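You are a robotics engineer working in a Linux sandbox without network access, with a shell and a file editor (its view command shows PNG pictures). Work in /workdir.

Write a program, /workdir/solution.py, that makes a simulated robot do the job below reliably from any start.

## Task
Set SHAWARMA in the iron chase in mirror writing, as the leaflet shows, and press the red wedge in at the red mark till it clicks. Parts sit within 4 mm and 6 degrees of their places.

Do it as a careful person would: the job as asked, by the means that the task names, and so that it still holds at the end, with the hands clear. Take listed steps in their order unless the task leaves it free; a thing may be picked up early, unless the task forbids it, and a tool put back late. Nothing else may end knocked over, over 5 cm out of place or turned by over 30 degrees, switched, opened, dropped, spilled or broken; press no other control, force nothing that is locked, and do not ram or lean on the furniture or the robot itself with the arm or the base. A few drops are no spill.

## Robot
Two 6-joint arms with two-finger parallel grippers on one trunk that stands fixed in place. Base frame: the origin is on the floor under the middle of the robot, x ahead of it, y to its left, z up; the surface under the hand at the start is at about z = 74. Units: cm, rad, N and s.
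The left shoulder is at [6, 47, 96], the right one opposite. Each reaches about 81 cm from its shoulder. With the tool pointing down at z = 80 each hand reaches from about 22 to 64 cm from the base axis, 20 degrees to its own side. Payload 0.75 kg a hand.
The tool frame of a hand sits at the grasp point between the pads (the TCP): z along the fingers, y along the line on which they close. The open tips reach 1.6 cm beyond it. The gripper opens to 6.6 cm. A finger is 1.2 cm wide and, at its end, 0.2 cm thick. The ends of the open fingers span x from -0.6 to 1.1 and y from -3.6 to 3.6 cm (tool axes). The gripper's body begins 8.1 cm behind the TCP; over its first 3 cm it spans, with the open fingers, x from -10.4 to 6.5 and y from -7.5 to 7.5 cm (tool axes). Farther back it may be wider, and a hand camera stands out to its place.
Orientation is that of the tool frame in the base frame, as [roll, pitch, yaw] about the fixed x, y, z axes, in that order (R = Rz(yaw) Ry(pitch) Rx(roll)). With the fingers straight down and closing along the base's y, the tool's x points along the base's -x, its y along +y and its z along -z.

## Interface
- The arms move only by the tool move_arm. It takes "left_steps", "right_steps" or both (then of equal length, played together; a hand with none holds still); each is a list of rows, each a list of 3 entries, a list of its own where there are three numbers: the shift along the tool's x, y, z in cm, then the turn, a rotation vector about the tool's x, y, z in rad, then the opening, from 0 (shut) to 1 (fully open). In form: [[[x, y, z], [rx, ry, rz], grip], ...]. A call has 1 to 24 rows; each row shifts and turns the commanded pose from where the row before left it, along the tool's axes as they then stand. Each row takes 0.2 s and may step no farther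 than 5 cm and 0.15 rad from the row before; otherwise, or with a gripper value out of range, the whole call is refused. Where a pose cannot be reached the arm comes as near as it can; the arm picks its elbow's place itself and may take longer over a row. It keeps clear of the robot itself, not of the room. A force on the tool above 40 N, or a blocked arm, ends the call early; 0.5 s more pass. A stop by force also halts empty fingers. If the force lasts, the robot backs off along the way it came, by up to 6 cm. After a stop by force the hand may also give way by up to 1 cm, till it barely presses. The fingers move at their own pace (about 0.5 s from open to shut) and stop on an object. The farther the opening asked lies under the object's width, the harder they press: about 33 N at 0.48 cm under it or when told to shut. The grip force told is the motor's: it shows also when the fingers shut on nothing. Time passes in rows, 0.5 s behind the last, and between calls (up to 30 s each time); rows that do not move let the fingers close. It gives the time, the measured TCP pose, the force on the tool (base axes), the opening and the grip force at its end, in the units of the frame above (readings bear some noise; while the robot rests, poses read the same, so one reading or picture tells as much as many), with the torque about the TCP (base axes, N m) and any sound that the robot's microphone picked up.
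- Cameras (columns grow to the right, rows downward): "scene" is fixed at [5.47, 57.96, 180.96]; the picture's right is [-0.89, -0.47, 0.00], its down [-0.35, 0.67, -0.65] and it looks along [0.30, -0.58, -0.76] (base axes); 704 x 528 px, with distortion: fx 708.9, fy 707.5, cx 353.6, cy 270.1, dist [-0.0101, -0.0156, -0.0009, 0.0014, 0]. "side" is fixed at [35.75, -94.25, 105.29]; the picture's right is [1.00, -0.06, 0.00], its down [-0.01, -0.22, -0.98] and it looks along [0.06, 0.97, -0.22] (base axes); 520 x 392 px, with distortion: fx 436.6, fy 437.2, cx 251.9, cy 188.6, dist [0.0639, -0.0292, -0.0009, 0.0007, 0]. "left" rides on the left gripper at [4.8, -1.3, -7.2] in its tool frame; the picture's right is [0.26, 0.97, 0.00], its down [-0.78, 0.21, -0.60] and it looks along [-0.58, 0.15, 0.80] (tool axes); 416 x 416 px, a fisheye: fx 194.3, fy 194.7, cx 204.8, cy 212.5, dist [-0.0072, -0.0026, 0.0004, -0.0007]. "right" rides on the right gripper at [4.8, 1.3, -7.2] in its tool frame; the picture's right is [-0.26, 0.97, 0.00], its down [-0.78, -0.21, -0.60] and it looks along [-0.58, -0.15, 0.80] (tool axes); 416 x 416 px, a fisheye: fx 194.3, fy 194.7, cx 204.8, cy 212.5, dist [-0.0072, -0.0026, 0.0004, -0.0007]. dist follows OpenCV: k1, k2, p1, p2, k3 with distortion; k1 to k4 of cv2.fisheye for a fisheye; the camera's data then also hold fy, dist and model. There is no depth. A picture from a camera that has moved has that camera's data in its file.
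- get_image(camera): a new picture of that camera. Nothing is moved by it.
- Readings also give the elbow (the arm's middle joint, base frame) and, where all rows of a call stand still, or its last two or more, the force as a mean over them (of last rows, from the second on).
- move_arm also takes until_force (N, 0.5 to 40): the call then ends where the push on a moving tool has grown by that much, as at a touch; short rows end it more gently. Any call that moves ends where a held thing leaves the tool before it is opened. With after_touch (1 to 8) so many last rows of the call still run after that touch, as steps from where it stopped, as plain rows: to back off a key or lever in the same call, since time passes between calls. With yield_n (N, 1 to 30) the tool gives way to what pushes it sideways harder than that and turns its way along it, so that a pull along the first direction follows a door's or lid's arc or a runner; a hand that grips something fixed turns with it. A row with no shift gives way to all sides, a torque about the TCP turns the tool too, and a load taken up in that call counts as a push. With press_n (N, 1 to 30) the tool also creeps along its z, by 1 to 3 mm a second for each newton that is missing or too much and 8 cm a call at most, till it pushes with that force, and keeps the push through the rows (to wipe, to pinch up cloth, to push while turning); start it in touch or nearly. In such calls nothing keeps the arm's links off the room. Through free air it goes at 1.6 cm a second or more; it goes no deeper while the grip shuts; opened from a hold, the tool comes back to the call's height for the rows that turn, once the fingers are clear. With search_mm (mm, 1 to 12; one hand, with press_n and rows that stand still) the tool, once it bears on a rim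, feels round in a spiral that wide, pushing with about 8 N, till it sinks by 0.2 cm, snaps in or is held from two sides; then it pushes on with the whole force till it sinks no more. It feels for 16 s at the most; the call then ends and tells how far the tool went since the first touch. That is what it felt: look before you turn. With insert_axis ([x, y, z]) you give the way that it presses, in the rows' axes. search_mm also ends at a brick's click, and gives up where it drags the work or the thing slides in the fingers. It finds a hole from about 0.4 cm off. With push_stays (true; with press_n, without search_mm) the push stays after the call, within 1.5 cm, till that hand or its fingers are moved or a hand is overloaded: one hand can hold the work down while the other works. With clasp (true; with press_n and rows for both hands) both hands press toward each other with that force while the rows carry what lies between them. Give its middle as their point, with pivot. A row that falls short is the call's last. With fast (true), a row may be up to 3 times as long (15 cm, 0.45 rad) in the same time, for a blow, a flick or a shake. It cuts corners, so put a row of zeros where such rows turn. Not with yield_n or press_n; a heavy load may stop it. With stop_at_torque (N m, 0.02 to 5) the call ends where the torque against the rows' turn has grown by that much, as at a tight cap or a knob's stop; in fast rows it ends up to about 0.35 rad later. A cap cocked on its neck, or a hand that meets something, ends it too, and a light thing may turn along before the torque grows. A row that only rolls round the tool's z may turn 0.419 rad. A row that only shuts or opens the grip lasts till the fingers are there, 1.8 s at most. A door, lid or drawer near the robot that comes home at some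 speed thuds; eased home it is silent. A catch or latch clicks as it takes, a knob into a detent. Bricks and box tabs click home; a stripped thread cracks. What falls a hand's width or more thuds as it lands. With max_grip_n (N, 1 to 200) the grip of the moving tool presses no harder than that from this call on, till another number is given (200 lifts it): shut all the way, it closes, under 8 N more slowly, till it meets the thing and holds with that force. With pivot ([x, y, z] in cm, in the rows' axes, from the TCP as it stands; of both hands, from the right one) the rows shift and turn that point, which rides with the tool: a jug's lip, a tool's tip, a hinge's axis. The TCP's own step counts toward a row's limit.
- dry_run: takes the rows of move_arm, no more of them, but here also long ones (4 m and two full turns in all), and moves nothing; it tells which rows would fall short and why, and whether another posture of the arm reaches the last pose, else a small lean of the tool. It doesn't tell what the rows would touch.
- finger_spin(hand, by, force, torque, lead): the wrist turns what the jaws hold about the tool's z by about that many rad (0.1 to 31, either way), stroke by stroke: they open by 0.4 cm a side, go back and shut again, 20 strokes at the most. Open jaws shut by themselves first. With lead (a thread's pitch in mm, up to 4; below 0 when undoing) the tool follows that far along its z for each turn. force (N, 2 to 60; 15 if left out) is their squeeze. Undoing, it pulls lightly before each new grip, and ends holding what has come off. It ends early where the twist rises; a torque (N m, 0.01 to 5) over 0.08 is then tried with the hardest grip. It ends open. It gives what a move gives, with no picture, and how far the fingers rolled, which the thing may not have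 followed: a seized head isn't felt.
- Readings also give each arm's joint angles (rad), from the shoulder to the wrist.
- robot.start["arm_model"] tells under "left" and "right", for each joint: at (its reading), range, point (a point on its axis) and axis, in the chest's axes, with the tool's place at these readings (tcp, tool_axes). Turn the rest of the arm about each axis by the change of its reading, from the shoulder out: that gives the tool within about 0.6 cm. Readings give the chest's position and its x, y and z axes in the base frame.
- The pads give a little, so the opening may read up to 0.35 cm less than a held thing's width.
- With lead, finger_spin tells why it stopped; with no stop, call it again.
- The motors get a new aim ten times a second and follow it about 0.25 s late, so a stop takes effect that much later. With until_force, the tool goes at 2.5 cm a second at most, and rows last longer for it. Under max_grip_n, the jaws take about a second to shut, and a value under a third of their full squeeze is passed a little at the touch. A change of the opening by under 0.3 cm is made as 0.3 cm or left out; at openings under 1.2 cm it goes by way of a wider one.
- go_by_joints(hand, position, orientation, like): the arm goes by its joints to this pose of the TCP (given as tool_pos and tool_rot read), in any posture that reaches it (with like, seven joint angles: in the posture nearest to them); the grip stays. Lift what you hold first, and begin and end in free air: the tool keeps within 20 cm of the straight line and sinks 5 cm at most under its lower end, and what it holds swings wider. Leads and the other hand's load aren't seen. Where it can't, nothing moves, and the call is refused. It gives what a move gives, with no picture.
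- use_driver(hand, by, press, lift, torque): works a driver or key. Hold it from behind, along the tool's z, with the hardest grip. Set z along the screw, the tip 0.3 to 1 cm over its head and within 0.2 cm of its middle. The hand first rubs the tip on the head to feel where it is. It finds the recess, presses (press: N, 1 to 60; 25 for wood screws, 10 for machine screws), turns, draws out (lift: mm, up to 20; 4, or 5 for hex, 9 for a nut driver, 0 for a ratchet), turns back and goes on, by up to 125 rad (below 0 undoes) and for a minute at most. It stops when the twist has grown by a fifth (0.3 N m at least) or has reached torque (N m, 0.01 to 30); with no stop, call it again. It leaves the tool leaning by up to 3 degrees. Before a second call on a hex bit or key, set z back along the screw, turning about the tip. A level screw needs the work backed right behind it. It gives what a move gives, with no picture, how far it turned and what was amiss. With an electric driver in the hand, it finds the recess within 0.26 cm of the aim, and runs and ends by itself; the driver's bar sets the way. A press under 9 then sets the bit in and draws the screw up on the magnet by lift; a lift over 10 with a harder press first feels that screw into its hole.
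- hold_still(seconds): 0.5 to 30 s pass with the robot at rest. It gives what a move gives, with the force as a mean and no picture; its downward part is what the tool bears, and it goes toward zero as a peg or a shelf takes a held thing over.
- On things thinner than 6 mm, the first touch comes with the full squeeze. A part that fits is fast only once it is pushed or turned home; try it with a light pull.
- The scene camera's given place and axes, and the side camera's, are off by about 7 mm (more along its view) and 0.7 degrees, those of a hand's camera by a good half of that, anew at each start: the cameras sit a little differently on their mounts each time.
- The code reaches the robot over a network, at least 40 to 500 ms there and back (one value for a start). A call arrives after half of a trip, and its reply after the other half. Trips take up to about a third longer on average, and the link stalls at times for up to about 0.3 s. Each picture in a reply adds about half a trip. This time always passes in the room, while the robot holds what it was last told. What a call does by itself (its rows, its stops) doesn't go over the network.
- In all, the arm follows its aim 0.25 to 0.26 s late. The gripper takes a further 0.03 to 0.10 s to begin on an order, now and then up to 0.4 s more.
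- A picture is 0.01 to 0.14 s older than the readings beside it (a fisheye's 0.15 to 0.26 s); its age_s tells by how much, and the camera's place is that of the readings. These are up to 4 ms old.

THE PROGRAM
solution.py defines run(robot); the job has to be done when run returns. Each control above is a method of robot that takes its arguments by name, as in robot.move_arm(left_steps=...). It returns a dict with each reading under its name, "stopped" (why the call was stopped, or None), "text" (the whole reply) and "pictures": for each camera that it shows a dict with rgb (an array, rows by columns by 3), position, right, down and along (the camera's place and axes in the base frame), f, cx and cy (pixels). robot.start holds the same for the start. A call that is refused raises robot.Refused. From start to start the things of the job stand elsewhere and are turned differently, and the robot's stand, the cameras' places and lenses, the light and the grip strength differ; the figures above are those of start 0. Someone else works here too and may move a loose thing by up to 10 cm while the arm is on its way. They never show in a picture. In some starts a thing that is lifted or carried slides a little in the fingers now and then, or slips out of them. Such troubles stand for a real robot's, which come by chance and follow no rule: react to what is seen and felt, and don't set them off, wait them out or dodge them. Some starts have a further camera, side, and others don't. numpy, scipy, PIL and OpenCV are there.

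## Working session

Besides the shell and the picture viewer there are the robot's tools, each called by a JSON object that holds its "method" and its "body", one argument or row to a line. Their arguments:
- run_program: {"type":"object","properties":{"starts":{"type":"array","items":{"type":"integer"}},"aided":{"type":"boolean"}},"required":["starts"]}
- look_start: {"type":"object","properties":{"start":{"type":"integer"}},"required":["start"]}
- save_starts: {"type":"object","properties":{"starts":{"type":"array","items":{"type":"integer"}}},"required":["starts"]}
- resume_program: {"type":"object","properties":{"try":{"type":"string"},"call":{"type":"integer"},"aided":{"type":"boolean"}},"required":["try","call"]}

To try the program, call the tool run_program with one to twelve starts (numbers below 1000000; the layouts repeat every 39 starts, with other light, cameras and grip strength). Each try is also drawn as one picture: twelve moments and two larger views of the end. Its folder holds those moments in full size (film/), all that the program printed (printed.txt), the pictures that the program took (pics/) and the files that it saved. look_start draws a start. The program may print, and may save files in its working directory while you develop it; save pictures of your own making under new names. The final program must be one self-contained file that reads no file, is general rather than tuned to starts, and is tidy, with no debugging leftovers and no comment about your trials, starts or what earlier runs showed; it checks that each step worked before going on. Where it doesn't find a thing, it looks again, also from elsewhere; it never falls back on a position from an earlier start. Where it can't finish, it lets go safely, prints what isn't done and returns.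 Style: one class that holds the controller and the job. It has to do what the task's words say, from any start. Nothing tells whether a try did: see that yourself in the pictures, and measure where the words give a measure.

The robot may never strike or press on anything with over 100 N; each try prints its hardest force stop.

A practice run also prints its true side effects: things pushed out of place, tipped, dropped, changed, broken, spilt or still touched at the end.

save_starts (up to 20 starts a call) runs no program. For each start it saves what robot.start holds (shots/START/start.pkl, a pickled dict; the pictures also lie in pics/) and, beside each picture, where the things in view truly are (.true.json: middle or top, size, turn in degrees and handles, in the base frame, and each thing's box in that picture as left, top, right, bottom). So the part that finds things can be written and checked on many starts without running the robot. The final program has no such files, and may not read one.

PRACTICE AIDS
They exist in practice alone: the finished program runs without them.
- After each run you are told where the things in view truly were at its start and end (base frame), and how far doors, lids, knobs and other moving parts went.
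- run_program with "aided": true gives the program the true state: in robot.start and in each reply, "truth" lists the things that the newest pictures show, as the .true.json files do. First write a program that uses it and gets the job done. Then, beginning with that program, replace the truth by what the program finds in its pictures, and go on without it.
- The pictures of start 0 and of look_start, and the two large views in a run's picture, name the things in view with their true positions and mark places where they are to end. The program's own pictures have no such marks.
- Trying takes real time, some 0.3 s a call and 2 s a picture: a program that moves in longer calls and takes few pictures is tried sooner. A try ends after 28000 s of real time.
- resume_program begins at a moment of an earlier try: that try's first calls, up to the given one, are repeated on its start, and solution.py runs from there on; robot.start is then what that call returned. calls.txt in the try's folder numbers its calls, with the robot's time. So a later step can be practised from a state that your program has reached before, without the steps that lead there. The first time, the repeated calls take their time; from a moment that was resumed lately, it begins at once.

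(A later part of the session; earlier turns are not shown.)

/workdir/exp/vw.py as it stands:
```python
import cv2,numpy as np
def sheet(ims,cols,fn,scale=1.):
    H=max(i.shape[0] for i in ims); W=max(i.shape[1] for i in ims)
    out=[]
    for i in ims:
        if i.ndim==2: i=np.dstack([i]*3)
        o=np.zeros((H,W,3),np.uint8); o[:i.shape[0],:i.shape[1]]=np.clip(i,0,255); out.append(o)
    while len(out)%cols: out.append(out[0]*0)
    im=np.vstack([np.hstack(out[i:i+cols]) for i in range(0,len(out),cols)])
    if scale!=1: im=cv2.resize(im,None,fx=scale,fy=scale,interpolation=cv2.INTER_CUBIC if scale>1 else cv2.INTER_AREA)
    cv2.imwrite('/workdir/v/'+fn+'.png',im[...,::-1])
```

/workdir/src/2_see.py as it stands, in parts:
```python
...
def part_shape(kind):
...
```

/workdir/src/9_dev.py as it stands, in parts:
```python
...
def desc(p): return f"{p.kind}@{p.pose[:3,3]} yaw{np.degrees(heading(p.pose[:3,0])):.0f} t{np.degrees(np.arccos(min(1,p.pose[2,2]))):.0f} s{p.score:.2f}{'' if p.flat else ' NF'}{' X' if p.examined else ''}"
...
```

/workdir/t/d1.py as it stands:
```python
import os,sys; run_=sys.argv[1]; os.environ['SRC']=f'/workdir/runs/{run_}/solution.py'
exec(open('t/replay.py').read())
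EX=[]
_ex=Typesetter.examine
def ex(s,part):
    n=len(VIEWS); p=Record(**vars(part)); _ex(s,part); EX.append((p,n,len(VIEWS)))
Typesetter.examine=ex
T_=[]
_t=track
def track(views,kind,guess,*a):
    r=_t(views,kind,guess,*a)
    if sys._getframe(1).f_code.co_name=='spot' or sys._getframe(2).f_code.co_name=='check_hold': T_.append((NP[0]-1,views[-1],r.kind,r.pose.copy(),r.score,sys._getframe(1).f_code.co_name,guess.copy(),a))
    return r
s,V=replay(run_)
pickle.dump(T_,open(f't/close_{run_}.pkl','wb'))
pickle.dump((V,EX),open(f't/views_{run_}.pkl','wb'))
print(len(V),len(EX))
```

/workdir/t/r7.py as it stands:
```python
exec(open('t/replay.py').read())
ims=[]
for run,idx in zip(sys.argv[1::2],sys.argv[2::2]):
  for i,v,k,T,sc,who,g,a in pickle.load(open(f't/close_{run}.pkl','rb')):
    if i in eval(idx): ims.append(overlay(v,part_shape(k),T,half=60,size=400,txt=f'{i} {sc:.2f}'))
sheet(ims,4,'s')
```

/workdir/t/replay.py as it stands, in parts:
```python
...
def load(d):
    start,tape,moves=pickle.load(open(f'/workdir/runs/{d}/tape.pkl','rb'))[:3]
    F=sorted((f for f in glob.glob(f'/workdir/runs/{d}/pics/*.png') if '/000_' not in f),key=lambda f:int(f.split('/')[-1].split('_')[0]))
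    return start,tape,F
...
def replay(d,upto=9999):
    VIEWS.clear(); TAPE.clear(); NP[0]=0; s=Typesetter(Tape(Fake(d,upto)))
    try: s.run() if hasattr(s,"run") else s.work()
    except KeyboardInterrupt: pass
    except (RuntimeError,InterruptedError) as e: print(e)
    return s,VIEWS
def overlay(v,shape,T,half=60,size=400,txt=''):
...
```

```bash
cd /workdir && sed -n '/CHECKROW 8/,$p' runs/015_start26/log.txt | grep -v " press " | cut -c1-230; echo; sed -n '/CHECKROW 8/,$p' runs/015_start0/log.txt | grep -v " press " | cut -c1-230
sed -i 's/^    r=_t(views,kind,guess,\*a)$/    r=_t(views,kind,guess,*a); LAST[0]=r/' t/d1.py
(python t/d1.py 015_start27; python t/d1.py 015_start26;python t/d1.py 015_start34 )& (python t/d1.py 015_start37; python t/d1.py 015_start0; python t/d1.py 015_start9) ; wait
```

```text
[406|108] CHECKROW 8
[406|108] PLAN wedge wedge@[  5.22 -30.94   1.08] yaw164 t0 s0.98 right span 3.6 back 0.30 roll 0.0 tilt 0 reach 43.8 rest [-12.33 -10.     2.97] 0.2s
[414|110]  pick None wedge@[  5.14 -30.92   1.11] yaw165 t0 s0.97 moved [-0.08  0.02  0.04] miss [-0.08 -0.07 -0.04] 3.48
[418|111]   hold True [-0.08  0.    0.15 -0.   -0.02 -0.  ] 0.93 at [-12.13 -10.11   4.01] [-1.8 -1.  -1.3]
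[423|112]   letgo at [-12.06  -9.89   1.08] [-0.1  0.4 -1.2] -> wedge@[-12.08  -9.86   1.11] yaw1 t0 s0.97 seat [ 0.01 10.55  2.27] chase [0.01 0.05]
[423|112] PLAN wedge wedge@[-12.08  -9.86   1.08] yaw1 t0 s0.97 left span 3.6 back 0.30 roll 0.0 tilt 0 reach 53.6   0.0s
[432|114]  pick None wedge@[-11.96  -9.86   1.13] yaw-1 t0 s1.00 NF moved [ 0.11 -0.    0.05] miss [ 0.05 -0.03  0.05] 3.48
[436|115]   hold True [-0.02  0.   -0.1  -0.   -0.06 -0.  ] 1.00 at [-0.04 10.71  5.68] [-3.   3.6 -0.8]
[441|116]   letgo at [ 0.03 10.33  2.43] [ 1.  -1.6  0.2] -> wedge@[ 0.05 10.29  2.64] yaw-89 t2 s0.88 NF seat [ 0.01 10.55  2.27] chase [0.02 0.05]
[441|116]  FAIL insert the wedge does not sit well wedge@[ 0.05 10.29  2.64] yaw-89 t2 s0.88 NF [(6.58, array([ 2. , -1. , -2.5]))]
[446|117]  notice gone [] new ['wedge@[-0.03 10.51  2.02] yaw-90 t10 s1.03 NF']
[451|119] EXAMINE wedge@[-0.03 10.51  2.02] yaw-90 t10 s1.03 NF -> []
[454|120]  notice gone [] new ['wedge@[ 0.01 10.4   2.28] yaw-89 t0 s0.93']
[454|120] PLAN wedge wedge@[ 0.01 10.4   2.28] yaw-89 t0 s0.93 left span 3.6 back 0.30 roll 0.0 tilt 0 reach 44.1   0.0s
[460|122]  pick None wedge@[-0.02 10.65  2.44] yaw-91 t0 s1.02 NF moved [-0.03  0.25  0.17] miss [0.05 0.12 0.08] 3.48
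[462|123]   hold True [ 0.14 -0.    0.02  0.    0.04  0.  ] 0.94 at [-0.16 10.33  5.54] [-3.6  1.  -1.4]
[467|124]   letgo at [ 0.13 10.38  2.44] [ 4.3 -3.4  0. ] -> wedge@[ 0.08 10.43  2.42] yaw-90 t2 s0.99 NF seat [ 0.09 10.48  2.27] chase [ 0.09 -0.02]
[488|126] CHECKROW 9
[510|128] CHECKROW 9
[525|129] TEXT ['heard: snap']
[531|129] END cpu 46 real 753

[230|60] CHECKROW 8
[230|60] PLAN wedge wedge@[  1.98 -26.68   1.08] yaw-37 t0 s0.81 right span 3.6 back 0.26 roll 0.0 tilt 45 reach 42.7   0.2s
[233|61]  notice gone [] new []
[233|61]  FAIL pick the wedge is not where it was wedge@[  1.86 -26.73   1.1 ] yaw-37 t0 s0.59 [(6.58, array([ 4.3,  1.5, -1.2]))]
[238|62]  notice gone [] new []
[240|63]  notice gone [] new []
[242|64]  notice gone [] new []
[244|65]  notice gone [] new []
[246|66]  notice gone [] new []
[248|67]  notice gone [] new []
[250|68]  notice gone [] new []
[252|69]  notice gone [] new []
[254|70]  notice gone [] new []
[256|71]  notice gone [] new []
[261|72]  notice gone [] new []
[263|73]  notice gone [] new []
[265|74]  notice gone [] new []
[267|75]  notice gone [] new []
[269|76]  notice gone [] new []
[271|77]  notice gone [] new []
[275|78]  notice gone [] new []
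[278|79]  notice gone [] new ['wedge@[  2.01 -26.62   0.93] yaw-38 t4 s0.88 NF']
[284|81] EXAMINE wedge@[  2.01 -26.62   0.93] yaw-38 t4 s0.88 NF -> []
[286|82]  notice gone [] new []
[288|83]  notice gone [] new []
[290|84]  notice gone [] new []
[293|85]  notice gone [] new []
[295|86]  notice gone [] new []
[298|87]  notice gone [] new []
[300|88]  notice gone [] new ['wedge@[  1.8  -26.8    1.08] yaw-40 t0 s1.00']
[300|88] PLAN wedge wedge@[  1.8  -26.8    1.08] yaw-40 t0 s1.00 right span 3.6 back 0.26 roll 0.0 tilt 45 reach 43.2   0.1s
[302|89]  notice gone [] new []
[302|89]  FAIL pick the wedge is not where it was wedge@[  1.87 -26.74   1.09] yaw-37 t0 s0.55 [(6.58, array([ 1.5, -1. , -1.3]))]
[307|90]  notice gone [] new []
[309|91]  notice gone [] new []
[311|92]  notice gone [] new []
[313|93]  notice gone [] new []
[315|94]  notice gone [] new []
[317|95]  notice gone [] new []
[319|96]  notice gone [] new []
[321|97]  notice gone [] new ['wedge@[  1.87 -26.8    1.08] yaw141 t0 s0.85']
[321|97] PLAN wedge wedge@[  1.87 -26.8    1.08] yaw141 t0 s0.85 right span 3.6 back 0.26 roll 0.0 tilt 45 reach 42.9   0.1s
[328|99]  pick None wedge@[  1.76 -26.65   1.14] yaw143 t0 s0.77 moved [-0.12  0.15  0.06] miss [-0.01  0.06 -0.04] 3.49
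[332|100]   hold True [-0.38  0.   -0.1  -0.    0.14  0.  ] 0.92 at [ 0.11 10.82  5.52] [ 1.7  1.1 -1.2]
[337|101]   letgo at [ 0.03 10.83  2.94] [15.7 11.2  2.4] -> wedge@[-0.01 10.71  2.31] yaw-88 t0 s1.01 seat [-0.05 10.52  2.27] chase [-0.02  0.02]
[342|102]   reg left 216 [ 0.04  0.13 -0.02]
[349|102] TEXT ['heard: snap']
[350|102] TEXT ['heard: pop']
[351|102] TEXT ['heard: snap']
[355|102] END cpu 35 real 455
Stopped, as no loose R is found. Not set: R, M, A, wedge. The wedge is not pressed home.
115 11
While setting the W: the W is not where it was
While setting the W: the W is not where it was
While setting the W: the W is not where it was
While setting the W: the W is not where it was
While setting the W: the W is not where it was
While setting the W: the W is not where it was
While setting the W: the W is not where it was
While setting the W: the W is not where it was
While setting the W: the W is not where it was
While setting the W: the W is not where it was
While setting the W: the W is not where it was
While setting the W: the W is not where it was
While setting the W: the W is not where it was
While setting the W: the W is not where it was
While setting the W: the W is not where it was
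While setting the W: the W is not where it was
While setting the W: the W sits badly in the fingers
SHAWARMA is set and the wedge has clicked home.
171 3
While setting the A: the middling block is not where it was
While setting the A: the A is not where it was
While setting the A: the A is not where it was
While setting the A: the A sits badly in the fingers
While setting the M: the M is not where it was
While setting the M: the M is not where it was
While setting the M: the M is not where it was
While setting the M: the M is not where it was
While setting the M: the M is not where it was
While setting the M: the M is not where it was
While setting the wedge: the wedge does not sit well
SHAWARMA is set and the wedge has clicked home.
130 15
While setting the wedge: the wedge is not where it was
While setting the wedge: the wedge is not where it was
SHAWARMA is set and the wedge has clicked home.
103 2
While setting the H: the H is not where it was
SHAWARMA is set and the wedge has clicked home.
67 3
While setting the H: the H is not where it was
SHAWARMA is set and the wedge has clicked home.
61 1
```

```bash
cd /workdir && cat > t/d2.py <<'E'
import pickle,sys
for r in sys.argv[1:]:
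    start,tape,moves=pickle.load(open(f'runs/{r}/tape.pkl','rb'))[:3]
    print(r); last=None
    for i,(n,x) in enumerate(tape):
        if isinstance(x,dict) and x.get('truth'):
            w=[t for t in x['truth'] if 'wedge' in str(t.get('name')) or 'chase' in str(t.get('name'))]
            s=[(t['name'][:12],{k:v for k,v in t.items() if k not in('name','box','size','boxes','handles')}) for t in w]
            if s!=last and len(s)>1 and i>len(tape)-110: print(i+1,s); last=s
E
python t/d2.py 015_start26 015_start0 015_start37 015_start34 015_start9| cut -c1-330 | head -60
```

```text
015_start26
423 [('red wedge', {'centre': [26.3, -2.9, 77.1], 'yaw': 0.0, 'tilt': 0, 'foot_top_z': [75.2, 79.0]}), ('iron chase', {'centre': [38.5, 6.9, 76.3], 'yaw': -90.0, 'tilt': 0, 'foot_top_z': [75.2, 77.5]})]
432 [('red wedge', {'centre': [26.4, -2.9, 77.1], 'yaw': -1.0, 'tilt': 0, 'foot_top_z': [75.2, 79.0]}), ('iron chase', {'centre': [38.5, 6.9, 76.3], 'yaw': -90.0, 'tilt': 0, 'foot_top_z': [75.2, 77.5]})]
433 [('red wedge', {'centre': [29.9, 3.5, 82.1], 'yaw': 79.0, 'tilt': 0, 'foot_top_z': [80.2, 84.0]}), ('iron chase', {'centre': [38.5, 6.9, 76.3], 'yaw': -90.0, 'tilt': 0, 'foot_top_z': [75.2, 77.5]})]
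434 [('red wedge', {'centre': [37.6, 16.3, 82.2], 'yaw': -110.0, 'tilt': 0, 'foot_top_z': [80.3, 84.1]}), ('iron chase', {'centre': [38.5, 6.9, 76.3], 'yaw': -90.0, 'tilt': 0, 'foot_top_z': [75.2, 77.5]})]
435 [('red wedge', {'centre': [38.5, 17.9, 81.7], 'yaw': -90.0, 'tilt': 0, 'foot_top_z': [79.8, 83.6]}), ('iron chase', {'centre': [38.5, 6.9, 76.3], 'yaw': -90.0, 'tilt': 0, 'foot_top_z': [75.2, 77.5]})]
437 [('red wedge', {'centre': [38.5, 17.4, 78.5], 'yaw': -90.0, 'tilt': 3, 'foot_top_z': [76.5, 80.4]}), ('iron chase', {'centre': [38.5, 6.9, 76.3], 'yaw': -90.0, 'tilt': 0, 'foot_top_z': [75.2, 77.5]})]
438 [('red wedge', {'centre': [38.5, 17.4, 78.4], 'yaw': -90.0, 'tilt': 0, 'foot_top_z': [76.5, 80.3]}), ('iron chase', {'centre': [38.5, 6.9, 76.3], 'yaw': -90.0, 'tilt': 0, 'foot_top_z': [75.2, 77.5]})]
460 [('red wedge', {'centre': [38.5, 17.4, 78.5], 'yaw': -90.0, 'tilt': 0, 'foot_top_z': [76.6, 80.4]}), ('iron chase', {'centre': [38.5, 6.9, 76.3], 'yaw': -90.0, 'tilt': 0, 'foot_top_z': [75.2, 77.5]})]
461 [('red wedge', {'centre': [38.4, 17.2, 81.5], 'yaw': -90.0, 'tilt': 0, 'foot_top_z': [79.6, 83.4]}), ('iron chase', {'centre': [38.5, 6.9, 76.3], 'yaw': -90.0, 'tilt': 0, 'foot_top_z': [75.2, 77.5]})]
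463 [('red wedge', {'centre': [38.6, 17.2, 78.4], 'yaw': -89.0, 'tilt': 3, 'foot_top_z': [76.5, 80.3]}), ('iron chase', {'centre': [38.5, 6.9, 76.3], 'yaw': -90.0, 'tilt': 0, 'foot_top_z': [75.2, 77.5]})]
464 [('red wedge', {'centre': [38.6, 17.2, 78.3], 'yaw': -90.0, 'tilt': 0, 'foot_top_z': [76.4, 80.2]}), ('iron chase', {'centre': [38.5, 6.9, 76.3], 'yaw': -90.0, 'tilt': 0, 'foot_top_z': [75.2, 77.5]})]
478 [('red wedge', {'centre': [38.6, 17.2, 78.3], 'yaw': -90.0, 'tilt': 2, 'foot_top_z': [76.4, 80.2]}), ('iron chase', {'centre': [38.5, 6.9, 76.3], 'yaw': -90.0, 'tilt': 0, 'foot_top_z': [75.2, 77.5]})]
479 [('red wedge', {'centre': [38.6, 17.2, 78.3], 'yaw': -90.0, 'tilt': 1, 'foot_top_z': [76.4, 80.2]}), ('iron chase', {'centre': [38.5, 6.9, 76.3], 'yaw': -90.0, 'tilt': 0, 'foot_top_z': [75.2, 77.5]})]
480 [('red wedge', {'centre': [38.5, 17.2, 78.3], 'yaw': -90.0, 'tilt': 1, 'foot_top_z': [76.4, 80.2]}), ('iron chase', {'centre': [38.5, 6.9, 76.3], 'yaw': -90.0, 'tilt': 0, 'foot_top_z': [75.2, 77.5]})]
482 [('red wedge', {'centre': [38.5, 17.2, 78.3], 'yaw': -90.0, 'tilt': 0, 'foot_top_z': [76.4, 80.2]}), ('iron chase', {'centre': [38.5, 6.9, 76.3], 'yaw': -90.0, 'tilt': 0, 'foot_top_z': [75.2, 77.5]})]
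494 [('red wedge', {'centre': [38.5, 17.2, 78.3], 'yaw': -90.0, 'tilt': 1, 'foot_top_z': [76.4, 80.2]}), ('iron chase', {'centre': [38.5, 6.9, 76.3], 'yaw': -90.0, 'tilt': 0, 'foot_top_z': [75.2, 77.5]})]
495 [('red wedge', {'centre': [38.5, 17.2, 78.3], 'yaw': -90.0, 'tilt': 0, 'foot_top_z': [76.4, 80.2]}), ('iron chase', {'centre': [38.5, 6.9, 76.3], 'yaw': -90.0, 'tilt': 0, 'foot_top_z': [75.2, 77.5]})]
525 [('red wedge', {'centre': [38.5, 17.5, 78.3], 'yaw': -90.0, 'tilt': 0, 'foot_top_z': [76.4, 80.2]}), ('iron chase', {'centre': [38.5, 6.9, 76.3], 'yaw': -90.0, 'tilt': 0, 'foot_top_z': [75.2, 77.5]})]
015_start0
247 [('red wedge', {'centre': [55.4, -34.7, 77.1], 'yaw': 142.0, 'tilt': 0, 'foot_top_z': [75.2, 79.0]}), ('iron chase', {'centre': [53.5, -8.0, 76.3], 'yaw': -90.0, 'tilt': 0, 'foot_top_z': [75.2, 77.5]})]
328 [('red wedge', {'centre': [55.5, -34.7, 77.1], 'yaw': 143.0, 'tilt': 0, 'foot_top_z': [75.2, 79.1]}), ('iron chase', {'centre': [53.5, -8.0, 76.3], 'yaw': -90.0, 'tilt': 0, 'foot_top_z': [75.2, 77.5]})]
329 [('red wedge', {'centre': [54.7, -22.1, 82.1], 'yaw': 173.0, 'tilt': 28, 'foot_top_z': [79.8, 84.5]}), ('iron chase', {'centre': [53.5, -8.0, 76.3], 'yaw': -90.0, 'tilt': 0, 'foot_top_z': [75.2, 77.5]})]
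330 [('red wedge', {'centre': [53.6, 1.9, 82.7], 'yaw': -93.0, 'tilt': 2, 'foot_top_z': [80.8, 84.7]}), ('iron chase', {'centre': [53.5, -8.0, 76.3], 'yaw': -90.0, 'tilt': 0, 'foot_top_z': [75.2, 77.5]})]
331 [('red wedge', {'centre': [53.6, 2.7, 81.6], 'yaw': -90.0, 'tilt': 1, 'foot_top_z': [79.7, 83.5]}), ('iron chase', {'centre': [53.5, -8.0, 76.3], 'yaw': -90.0, 'tilt': 0, 'foot_top_z': [75.2, 77.5]})]
333 [('red wedge', {'centre': [53.5, 2.7, 79.1], 'yaw': -91.0, 'tilt': 7, 'foot_top_z': [77.1, 81.1]}), ('iron chase', {'centre': [53.5, -8.0, 76.3], 'yaw': -90.0, 'tilt': 0, 'foot_top_z': [75.2, 77.5]})]
334 [('red wedge', {'centre': [53.5, 2.5, 78.4], 'yaw': -90.0, 'tilt': 0, 'foot_top_z': [76.5, 80.3]}), ('iron chase', {'centre': [53.5, -8.0, 76.3], 'yaw': -90.0, 'tilt': 0, 'foot_top_z': [75.2, 77.5]})]
345 [('red wedge', {'centre': [53.5, 2.5, 78.4], 'yaw': -88.0, 'tilt': 0, 'foot_top_z': [76.5, 80.3]}), ('iron chase', {'centre': [53.5, -8.0, 76.3], 'yaw': -90.0, 'tilt': 0, 'foot_top_z': [75.2, 77.5]})]
347 [('red wedge', {'centre': [53.4, 2.5, 78.4], 'yaw': -88.0, 'tilt': 2, 'foot_top_z': [76.5, 80.4]}), ('iron chase', {'centre': [53.5, -8.0, 76.3], 'yaw': -90.0, 'tilt': 0, 'foot_top_z': [75.2, 77.5]})]
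348 [('red wedge', {'centre': [53.5, 2.5, 78.4], 'yaw': -88.0, 'tilt': 2, 'foot_top_z': [76.4, 80.4]}), ('iron chase', {'centre': [53.5, -8.0, 76.3], 'yaw': -90.0, 'tilt': 0, 'foot_top_z': [75.2, 77.5]})]
349 [('red wedge', {'centre': [53.5, 2.5, 78.3], 'yaw': -88.0, 'tilt': 1, 'foot_top_z': [76.4, 80.2]}), ('iron chase', {'centre': [53.5, -8.0, 76.3], 'yaw': -90.0, 'tilt': 0, 'foot_top_z': [75.2, 77.5]})]
350 [('red wedge', {'centre': [53.5, 2.5, 78.3], 'yaw': -89.0, 'tilt': 0, 'foot_top_z': [76.4, 80.2]}), ('iron chase', {'centre': [53.5, -8.0, 76.3], 'yaw': -90.0, 'tilt': 0, 'foot_top_z': [75.2, 77.5]})]
015_start37
449 [('red wedge', {'centre': [56.8, -37.2, 74.8], 'yaw': -97.0, 'tilt': 90, 'foot_top_z': [74.0, 75.6]}), ('iron chase', {'centre': [48.5, -3.0, 76.3], 'yaw': -90.0, 'tilt': 0, 'foot_top_z': [75.2, 77.5]})]
502 [('red wedge', {'centre': [56.9, -37.2, 74.9], 'yaw': -71.0, 'tilt': 90, 'foot_top_z': [74.1, 75.7]}), ('iron chase', {'centre': [48.5, -3.0, 76.3], 'yaw': -90.0, 'tilt': 0, 'foot_top_z': [75.2, 77.5]})]
503 [('red wedge', {'centre': [46.6, -24.5, 81.5], 'yaw': -12.0, 'tilt': 92, 'foot_top_z': [80.7, 82.4]}), ('iron chase', {'centre': [48.5, -3.0, 76.3], 'yaw': -90.0, 'tilt': 0, 'foot_top_z': [75.2, 77.5]})]
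504 [('red wedge', {'centre': [34.7, -10.2, 78.7], 'yaw': 89.0, 'tilt': 97, 'foot_top_z': [77.7, 79.7]}), ('iron chase', {'centre': [48.5, -3.0, 76.3], 'yaw': -90.0, 'tilt': 0, 'foot_top_z': [75.2, 77.5]})]
505 [('red wedge', {'centre': [34.6, -10.1, 78.7], 'yaw': 88.0, 'tilt': 97, 'foot_top_z': [77.7, 79.7]}), ('iron chase', {'centre': [48.5, -3.0, 76.3], 'yaw': -90.0, 'tilt': 0, 'foot_top_z': [75.2, 77.5]})]
507 [('red wedge', {'centre': [34.7, -10.1, 76.1], 'yaw': 90.0, 'tilt': 97, 'foot_top_z': [75.0, 77.1]}), ('iron chase', {'centre': [48.5, -3.0, 76.3], 'yaw': -90.0, 'tilt': 0, 'foot_top_z': [75.2, 77.5]})]
508 [('red wedge', {'centre': [34.6, -10.2, 76.0], 'yaw': 84.0, 'tilt': 90, 'foot_top_z': [75.2, 76.8]}), ('iron chase', {'centre': [48.5, -3.0, 76.3], 'yaw': -90.0, 'tilt': 0, 'foot_top_z': [75.2, 77.5]})]
526 [('red wedge', {'centre': [34.7, -10.2, 76.1], 'yaw': 161.0, 'tilt': 90, 'foot_top_z': [75.3, 76.9]}), ('iron chase', {'centre': [48.5, -3.0, 76.3], 'yaw': -90.0, 'tilt': 0, 'foot_top_z': [75.2, 77.5]})]
527 [('red wedge', {'centre': [40.0, -3.8, 82.4], 'yaw': 147.0, 'tilt': 77, 'foot_top_z': [80.3, 84.5]}), ('iron chase', {'centre': [48.5, -3.0, 76.3], 'yaw': -90.0, 'tilt': 0, 'foot_top_z': [75.2, 77.5]})]
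528 [('red wedge', {'centre': [48.4, 7.0, 82.8], 'yaw': 93.0, 'tilt': 3, 'foot_top_z': [80.8, 84.8]}), ('iron chase', {'centre': [48.5, -3.0, 76.3], 'yaw': -90.0, 'tilt': 0, 'foot_top_z': [75.2, 77.5]})]
529 [('red wedge', {'centre': [48.7, 7.4, 81.6], 'yaw': 91.0, 'tilt': 1, 'foot_top_z': [79.7, 83.6]}), ('iron chase', {'centre': [48.5, -3.0, 76.3], 'yaw': -90.0, 'tilt': 0, 'foot_top_z': [75.2, 77.5]})]
530 [('red wedge', {'centre': [48.7, 7.4, 81.7], 'yaw': 91.0, 'tilt': 1, 'foot_top_z': [79.7, 83.6]}), ('iron chase', {'centre': [48.5, -3.0, 76.3], 'yaw': -90.0, 'tilt': 0, 'foot_top_z': [75.2, 77.5]})]
531 [('red wedge', {'centre': [48.5, 7.4, 78.4], 'yaw': 90.0, 'tilt': 3, 'foot_top_z': [76.5, 80.4]}), ('iron chase', {'centre': [48.5, -3.0, 76.3], 'yaw': -90.0, 'tilt': 0, 'foot_top_z': [75.2, 77.5]})]
532 [('red wedge', {'centre': [48.5, 7.5, 78.4], 'yaw': 91.0, 'tilt': 0, 'foot_top_z': [76.5, 80.3]}), ('iron chase', {'centre': [48.5, -3.0, 76.3], 'yaw': -90.0, 'tilt': 0, 'foot_top_z': [75.2, 77.5]})]
541 [('red wedge', {'centre': [48.6, 7.5, 78.4], 'yaw': 91.0, 'tilt': 1, 'foot_top_z': [76.5, 80.4]}), ('iron chase', {'centre': [48.5, -3.0, 76.3], 'yaw': -90.0, 'tilt': 0, 'foot_top_z': [75.2, 77.5]})]
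542 [('red wedge', {'centre': [48.5, 7.5, 78.4], 'yaw': 90.0, 'tilt': 0, 'foot_top_z': [76.5, 80.3]}), ('iron chase', {'centre': [48.5, -3.0, 76.3], 'yaw': -90.0, 'tilt': 0, 'foot_top_z': [75.2, 77.5]})]
543 [('red wedge', {'centre': [48.5, 7.4, 78.4], 'yaw': 90.0, 'tilt': 1, 'foot_top_z': [76.5, 80.3]}), ('iron chase', {'centre': [48.5, -3.0, 76.3], 'yaw': -90.0, 'tilt': 0, 'foot_top_z': [75.2, 77.5]})]
544 [('red wedge', {'centre': [48.5, 7.5, 78.4], 'yaw': 91.0, 'tilt': 2, 'foot_top_z': [76.5, 80.4]}), ('iron chase', {'centre': [48.5, -3.0, 76.3], 'yaw': -90.0, 'tilt': 0, 'foot_top_z': [75.2, 77.5]})]
545 [('red wedge', {'centre': [48.5, 7.5, 78.4], 'yaw': 91.0, 'tilt': 2, 'foot_top_z': [76.4, 80.4]}), ('iron chase', {'centre': [48.5, -3.0, 76.3], 'yaw': -90.0, 'tilt': 0, 'foot_top_z': [75.2, 77.5]})]
546 [('red wedge', {'centre': [48.5, 7.5, 78.4], 'yaw': 91.0, 'tilt': 3, 'foot_top_z': [76.4, 80.4]}), ('iron chase', {'centre': [48.5, -3.0, 76.3], 'yaw': -90.0, 'tilt': 0, 'foot_top_z': [75.2, 77.5]})]
548 [('red wedge', {'centre': [48.5, 7.5, 78.4], 'yaw': 91.0, 'tilt': 4, 'foot_top_z': [76.4, 80.4]}), ('iron chase', {'centre': [48.5, -3.0, 76.3], 'yaw': -90.0, 'tilt': 0, 'foot_top_z': [75.2, 77.5]})]
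549 [('red wedge', {'centre': [48.5, 7.6, 78.4], 'yaw': 90.0, 'tilt': 4, 'foot_top_z': [76.4, 80.4]}), ('iron chase', {'centre': [48.5, -3.0, 76.3], 'yaw': -90.0, 'tilt': 0, 'foot_top_z': [75.2, 77.5]})]
550 [('red wedge', {'centre': [48.5, 7.5, 78.4], 'yaw': 91.0, 'tilt': 3, 'foot_top_z': [76.4, 80.4]}), ('iron chase', {'centre': [48.5, -3.0, 76.3], 'yaw': -90.0, 'tilt': 0, 'foot_top_z': [75.2, 77.5]})]
551 [('red wedge', {'centre': [48.5, 7.5, 78.3], 'yaw': 91.0, 'tilt': 1, 'foot_top_z': [76.4, 80.3]}), ('iron chase', {'centre': [48.5, -3.0, 76.3], 'yaw': -90.0, 'tilt': 0, 'foot_top_z': [75.2, 77.5]})]
552 [('red wedge', {'centre': [48.5, 7.5, 78.3], 'yaw': 91.0, 'tilt': 0, 'foot_top_z': [76.4, 80.2]}), ('iron chase', {'centre': [48.5, -3.0, 76.3], 'yaw': -90.0, 'tilt': 0, 'foot_top_z': [75.2, 77.5]})]
015_start34
169 [('red wedge', {'centre': [61.5, -11.2, 75.2], 'yaw': 2.0, 'tilt': 68, 'foot_top_z': [73.7, 76.6]}), ('iron chase', {'centre': [43.5, -8.0, 76.3], 'yaw': -90.0, 'tilt': 0, 'foot_top_z': [75.2, 77.5]})]
```

```bash
cd /workdir && python t/r7.py 015_start37 "[36,37]" 015_start26 "[22,34,38,44,45,69,116]" 015_start0 "[61,89,99]" 015_start27 "[15,16,55,56]"; python - <<'E'
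import pickle
start,tape,moves=pickle.load(open('/workdir/runs/015_start0/tape.pkl','rb'))[:3]
print({k:v for k,v in tape[349][1].items() if k not in('truth',)})
E
```

```text
{'stopped': None, 'text': "time: 767.2\nleft_tool_pos: [53.3, 3.42, 81.56]\nleft_tool_rot: [2.792, -0.325, 0.105]\nleft_ft_force: [-0.3, -1.0, -0.3]\nleft_torque: [0.21, 0.13, 0.01]\nleft_opening: 0.0\nleft_grasp_force: 25.3\nleft_joint angles: [0.744, 0.899, 0.0, 1.037, 0.003, 0.735, -2.354]\nleft_elbow: [26.0, 28.62, 110.0]\nright_tool_pos: [31.69, -50.04, 97.68]\nright_tool_rot: [3.141, 0.056, 3.115]\nright_ft_force: [0.4, 0.3, 1.2]\nright_torque: [-0.04, 0.11, -0.02]\nright_opening: 6.58\nright_grasp_force: 0.0\nright_joint angles: [-0.122, -0.325, 0.0, 2.19, 0.007, 1.222, -0.098]\nright_elbow: [2.1, -46.48, 126.3]\nleft joints allow a turn about the tool's z of: [0.698, -5.411]\nchest position: [0.02, 0.01, 95.98]\nchest axes: [[1.0, 0.0, 0.0], [0.0, 1.0, 0.0], [0.0, 0.0, 1.0]]\nheard: pop", 'time': 767.2, 'left_tool_pos': [53.3, 3.42, 81.56], 'left_tool_rot': [2.792, -0.325, 0.105], 'left_ft_force': [-0.3, -1.0, -0.3], 'left_torque': [0.21, 0.13, 0.01], 'left_opening': 0.0, 'left_grasp_force': 25.3, 'left_joint angles': [0.744, 0.899, 0.0, 1.037, 0.003, 0.735, -2.354], 'left_elbow': [26.0, 28.62, 110.0], 'right_tool_pos': [31.69, -50.04, 97.68], 'right_tool_rot': [3.141, 0.056, 3.115], 'right_ft_force': [0.4, 0.3, 1.2], 'right_torque': [-0.04, 0.11, -0.02], 'right_opening': 6.58, 'right_grasp_force': 0.0, 'right_joint angles': [-0.122, -0.325, 0.0, 2.19, 0.007, 1.222, -0.098], 'right_elbow': [2.1, -46.48, 126.3], "left joints allow a turn about the tool's z of": [0.698, -5.411], 'chest position': [0.02, 0.01, 95.98], 'chest axes': [[1.0, 0.0, 0.0], [0.0, 1.0, 0.0], [0.0, 0.0, 1.0]], 'heard':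 'pop', 'pictures': {}}
```

View /workdir/v/s.png

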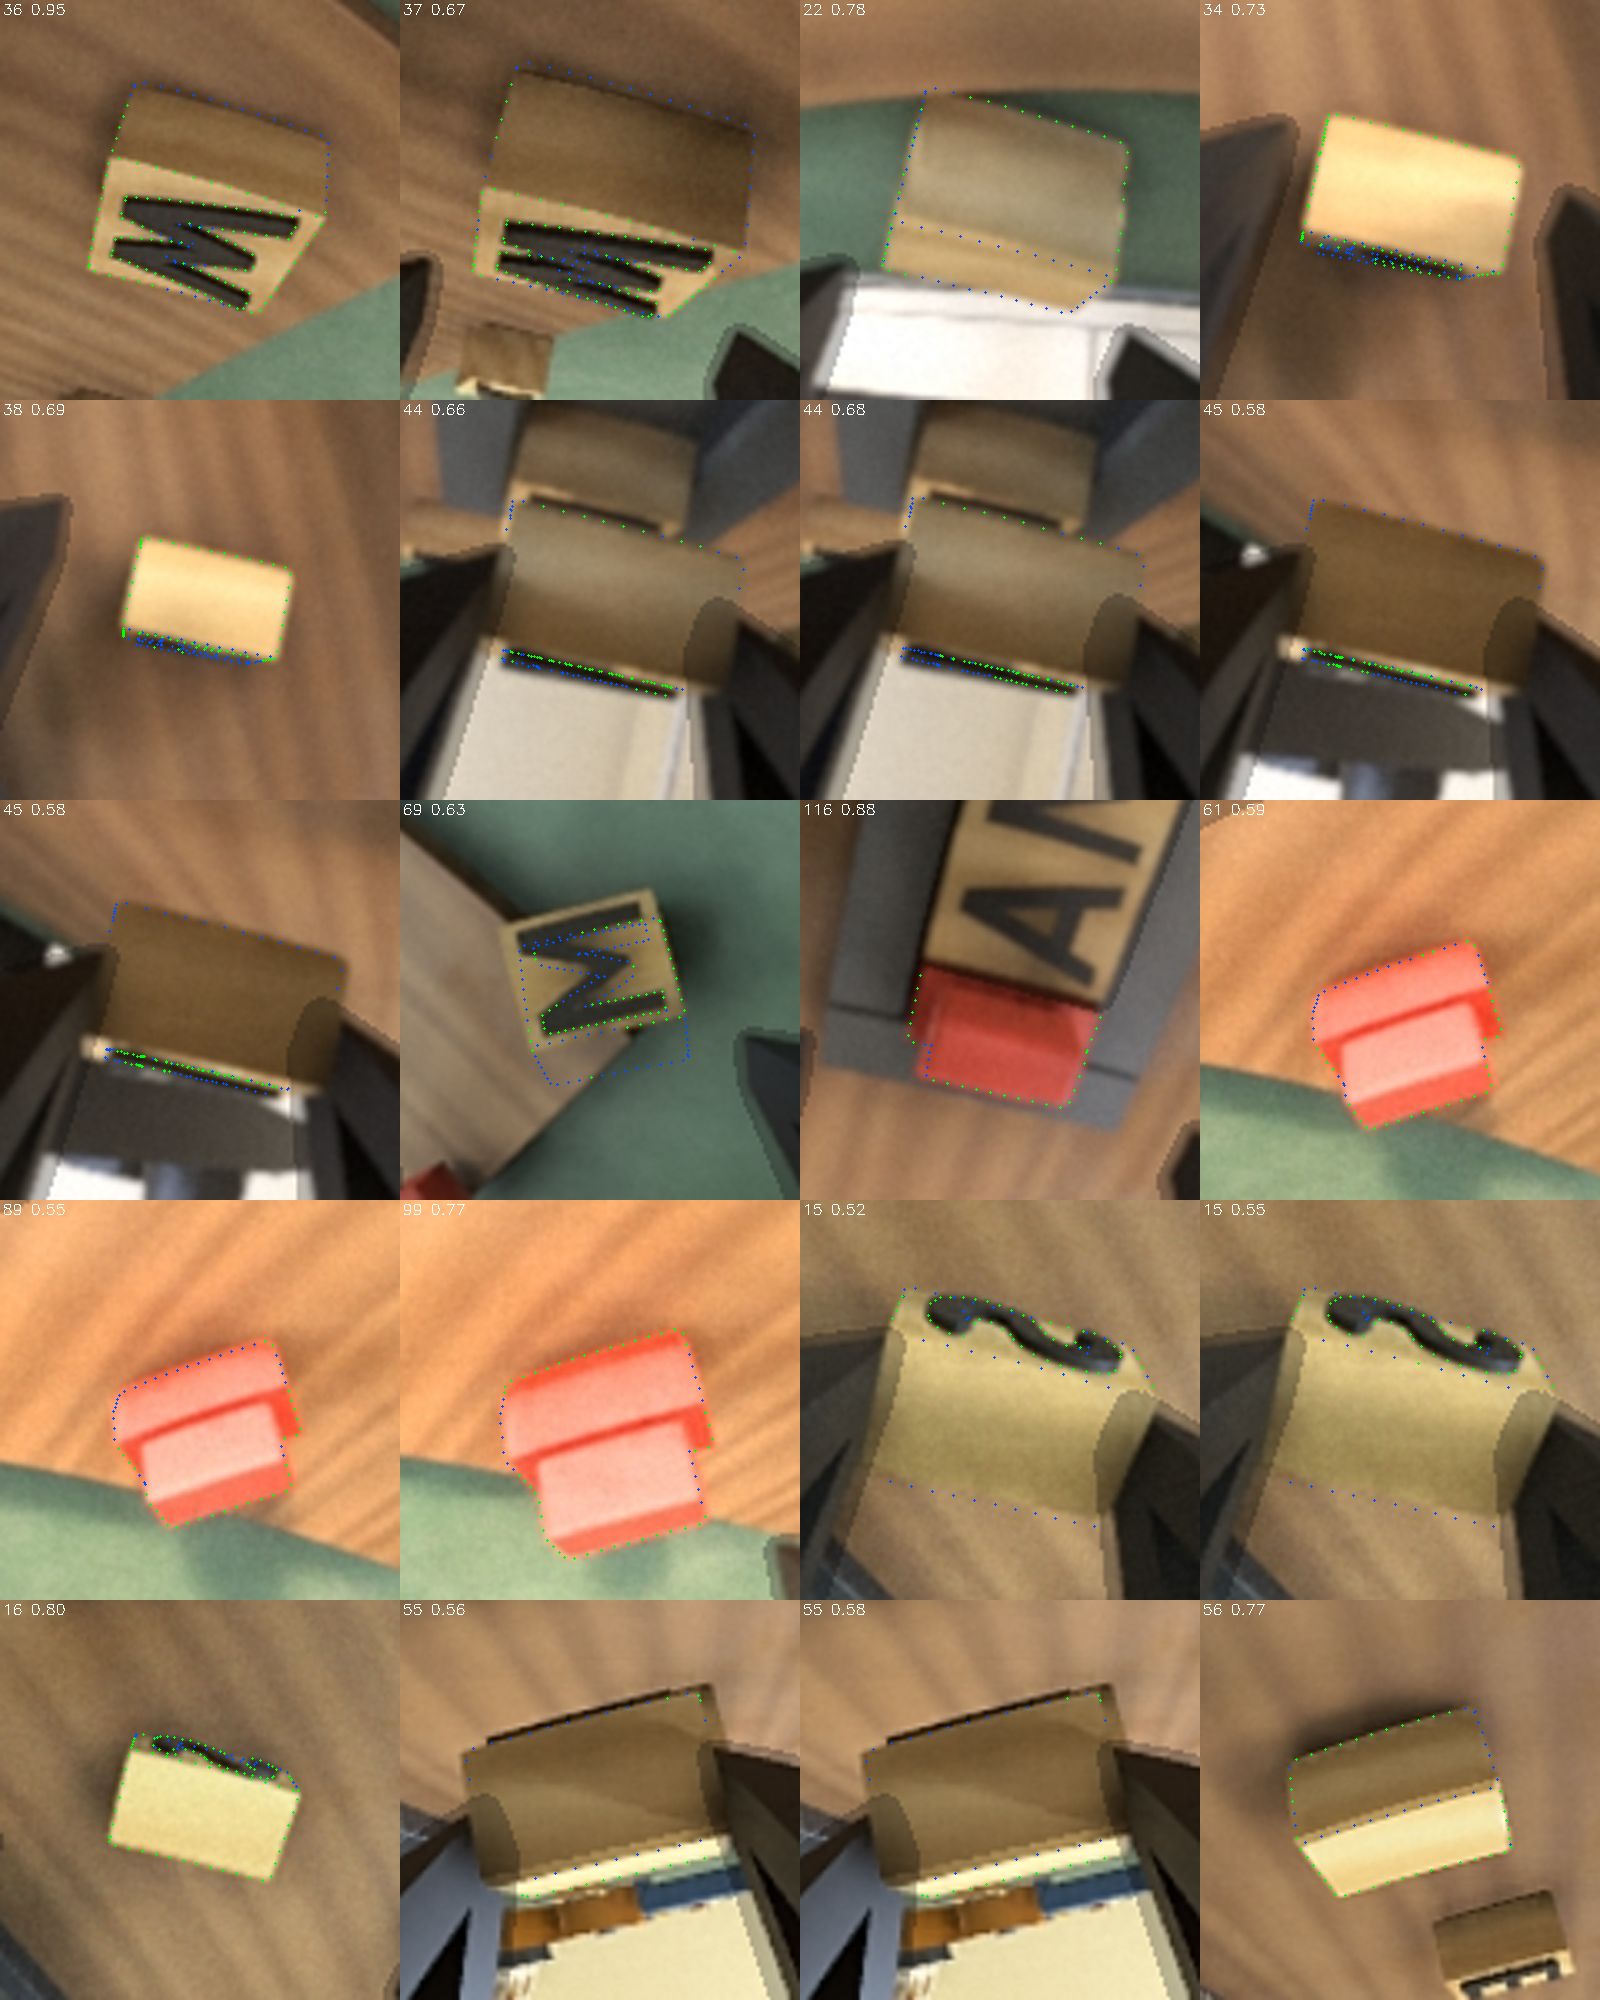

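```bash
cd /workdir && cat > t/d3.py <<'E'
exec(open('t/replay.py').read())
ims=[]
for run,idx in zip(sys.argv[1::2],sys.argv[2::2]):
  V,EX=pickle.load(open(f't/views_{run}.pkl','rb'))
  for p,a,b in EX:
    if b-1 in eval(idx):
        r=track(V[a:b],p.kind,p.pose); print(desc(p),'->',desc(r))
        for i in range(a,b): ims.append(overlay(V[i],part_shape(p.kind),r.pose,half=45,size=300,txt=f'{i} {r.score:.2f}'))
sheet(ims,6,'s')
E
python t/d3.py 015_start26 "[71,80,119]" 015_start27 "[52,61,64,85]" 015_start0 "[81]"; grep -h EXAMINE runs/015_start{26,34,37,9,0}/log.txt | cut -c1-200
```

```text
[68|20] EXAMINE middling block@[ 16.96 -11.31   0.1 ] yaw59 t90 s1.15 -> ['middling block@[ 16.83 -11.18   0.3 ] yaw137 t90 s0.97 NF X']
[89|25] EXAMINE wide block@[ 16.82 -11.28   0.43] yaw-129 t84 s1.16 NF -> ['middling block@[ 16.94 -11.16   0.18] yaw152 t180 s1.04 NF X']
[115|32] EXAMINE middling block@[-10.15 -13.93   1.3 ] yaw-49 t90 s0.94 -> ['A@[-10.19 -13.91   1.3 ] yaw62 t90 s0.94 X']
[132|37] EXAMINE narrow block@[-10.02 -14.     1.08] yaw62 t0 s0.88 -> ['A@[-10.16 -13.9    1.3 ] yaw50 t90 s0.92 X']
[144|41] EXAMINE middling block@[-10.1  -13.95   1.3 ] yaw-116 t90 s0.90 -> ['A@[-10.15 -13.91   1.3 ] yaw46 t90 s0.91 X']
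[253|68] EXAMINE M@[ 14.97 -29.02   0.49] yaw59 t24 s0.93 NF -> ['M@[ 14.24 -30.13   0.13] yaw74 t48 s0.92 NF X']
[264|71] EXAMINE M@[ 14.95 -29.14   0.76] yaw60 t18 s0.97 NF -> ['M@[ 14.34 -29.95   0.24] yaw73 t46 s0.91 NF X']
[275|74] EXAMINE M@[ 14.99 -29.17   0.83] yaw60 t18 s0.96 NF -> ['M@[ 14.28 -29.94   0.26] yaw72 t45 s0.91 NF X']
[286|77] EXAMINE M@[ 14.99 -29.16   0.87] yaw60 t18 s0.97 NF -> ['M@[ 14.29 -29.93   0.28] yaw74 t46 s0.92 NF X']
[297|80] EXAMINE M@[ 15.02 -29.2    0.93] yaw62 t21 s0.97 NF -> []
[306|83] EXAMINE M@[ 14.84 -29.14   0.78] yaw61 t27 s0.93 NF -> ['M@[ 14.34 -29.98   0.29] yaw73 t46 s0.91 NF X']
[318|86] EXAMINE M@[ 15.01 -29.19   0.91] yaw61 t19 s0.97 NF -> ['M@[ 14.29 -29.94   0.26] yaw73 t46 s0.92 NF X']
[329|89] EXAMINE M@[ 15.   -29.22   0.95] yaw62 t21 s0.97 NF -> ['M@[ 14.77 -29.67   0.43] yaw70 t28 s0.91 NF X']
[349|95] EXAMINE M@[-12.35 -10.12   1.17] yaw149 t2 s0.97 NF -> ['M@[-12.4  -10.13   1.08] yaw149 t0 s0.93 X']
[451|119] EXAMINE wedge@[-0.03 10.51  2.02] yaw-90 t10 s1.03 NF -> []
[104|28] EXAMINE W@[ 0.06 32.71  0.49] yaw-9 t25 s0.91 NF -> ['W@[ 0.15 32.68  0.53] yaw-9 t26 s0.95 NF X']
[222|55] EXAMINE wedge@[17.44 -3.16 -0.39] yaw11 t72 s1.00 NF -> ['wedge@[17.23 -3.21 -0.2 ] yaw1 t70 s0.96 NF X']
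[243|61] EXAMINE wedge@[-15.91   7.79   0.8 ] yaw-84 t90 s0.62 -> ['wedge@[-15.95   7.79   0.8 ] yaw117 t90 s0.95 X']
[50|19] EXAMINE middling block@[-10.9   33.68  -0.11] yaw111 t49 s1.12 NF -> ['S@[-10.81  33.36  -0.2 ] yaw-87 t90 s0.93 X']
[496|159] EXAMINE wedge@[  8.44 -33.52  -0.4 ] yaw108 t90 s0.96 -> ['wedge@[  8.39 -33.37  -0.4 ] yaw67 t90 s1.00 X']
[517|165] EXAMINE wedge@[-13.91  -7.85   0.41] yaw-158 t94 s1.00 NF -> ['wedge@[-14.01  -8.09   0.8 ] yaw50 t90 s1.00 X']
[63|18] EXAMINE H@[-14.36   4.93   1.27] yaw5 t47 s0.97 NF -> ['H@[-13.66   4.34   1.08] yaw174 t0 s0.95 X']
[197|51] EXAMINE A@[  6.06 -32.83   0.5 ] yaw-13 t24 s0.88 NF -> ['A@[  6.04 -32.79   0.61] yaw-11 t25 s0.95 NF X']
[284|81] EXAMINE wedge@[  2.01 -26.62   0.93] yaw-38 t4 s0.88 NF -> []Traceback (most recent call last):
  File "/workdir/t/d3.py", line 7, in <module>
    r=track(V[a:b],p.kind,p.pose); print(desc(p),'->',desc(r))
  File "<string>", line 1373, in track
ValueError: call stack is not deep enough
```

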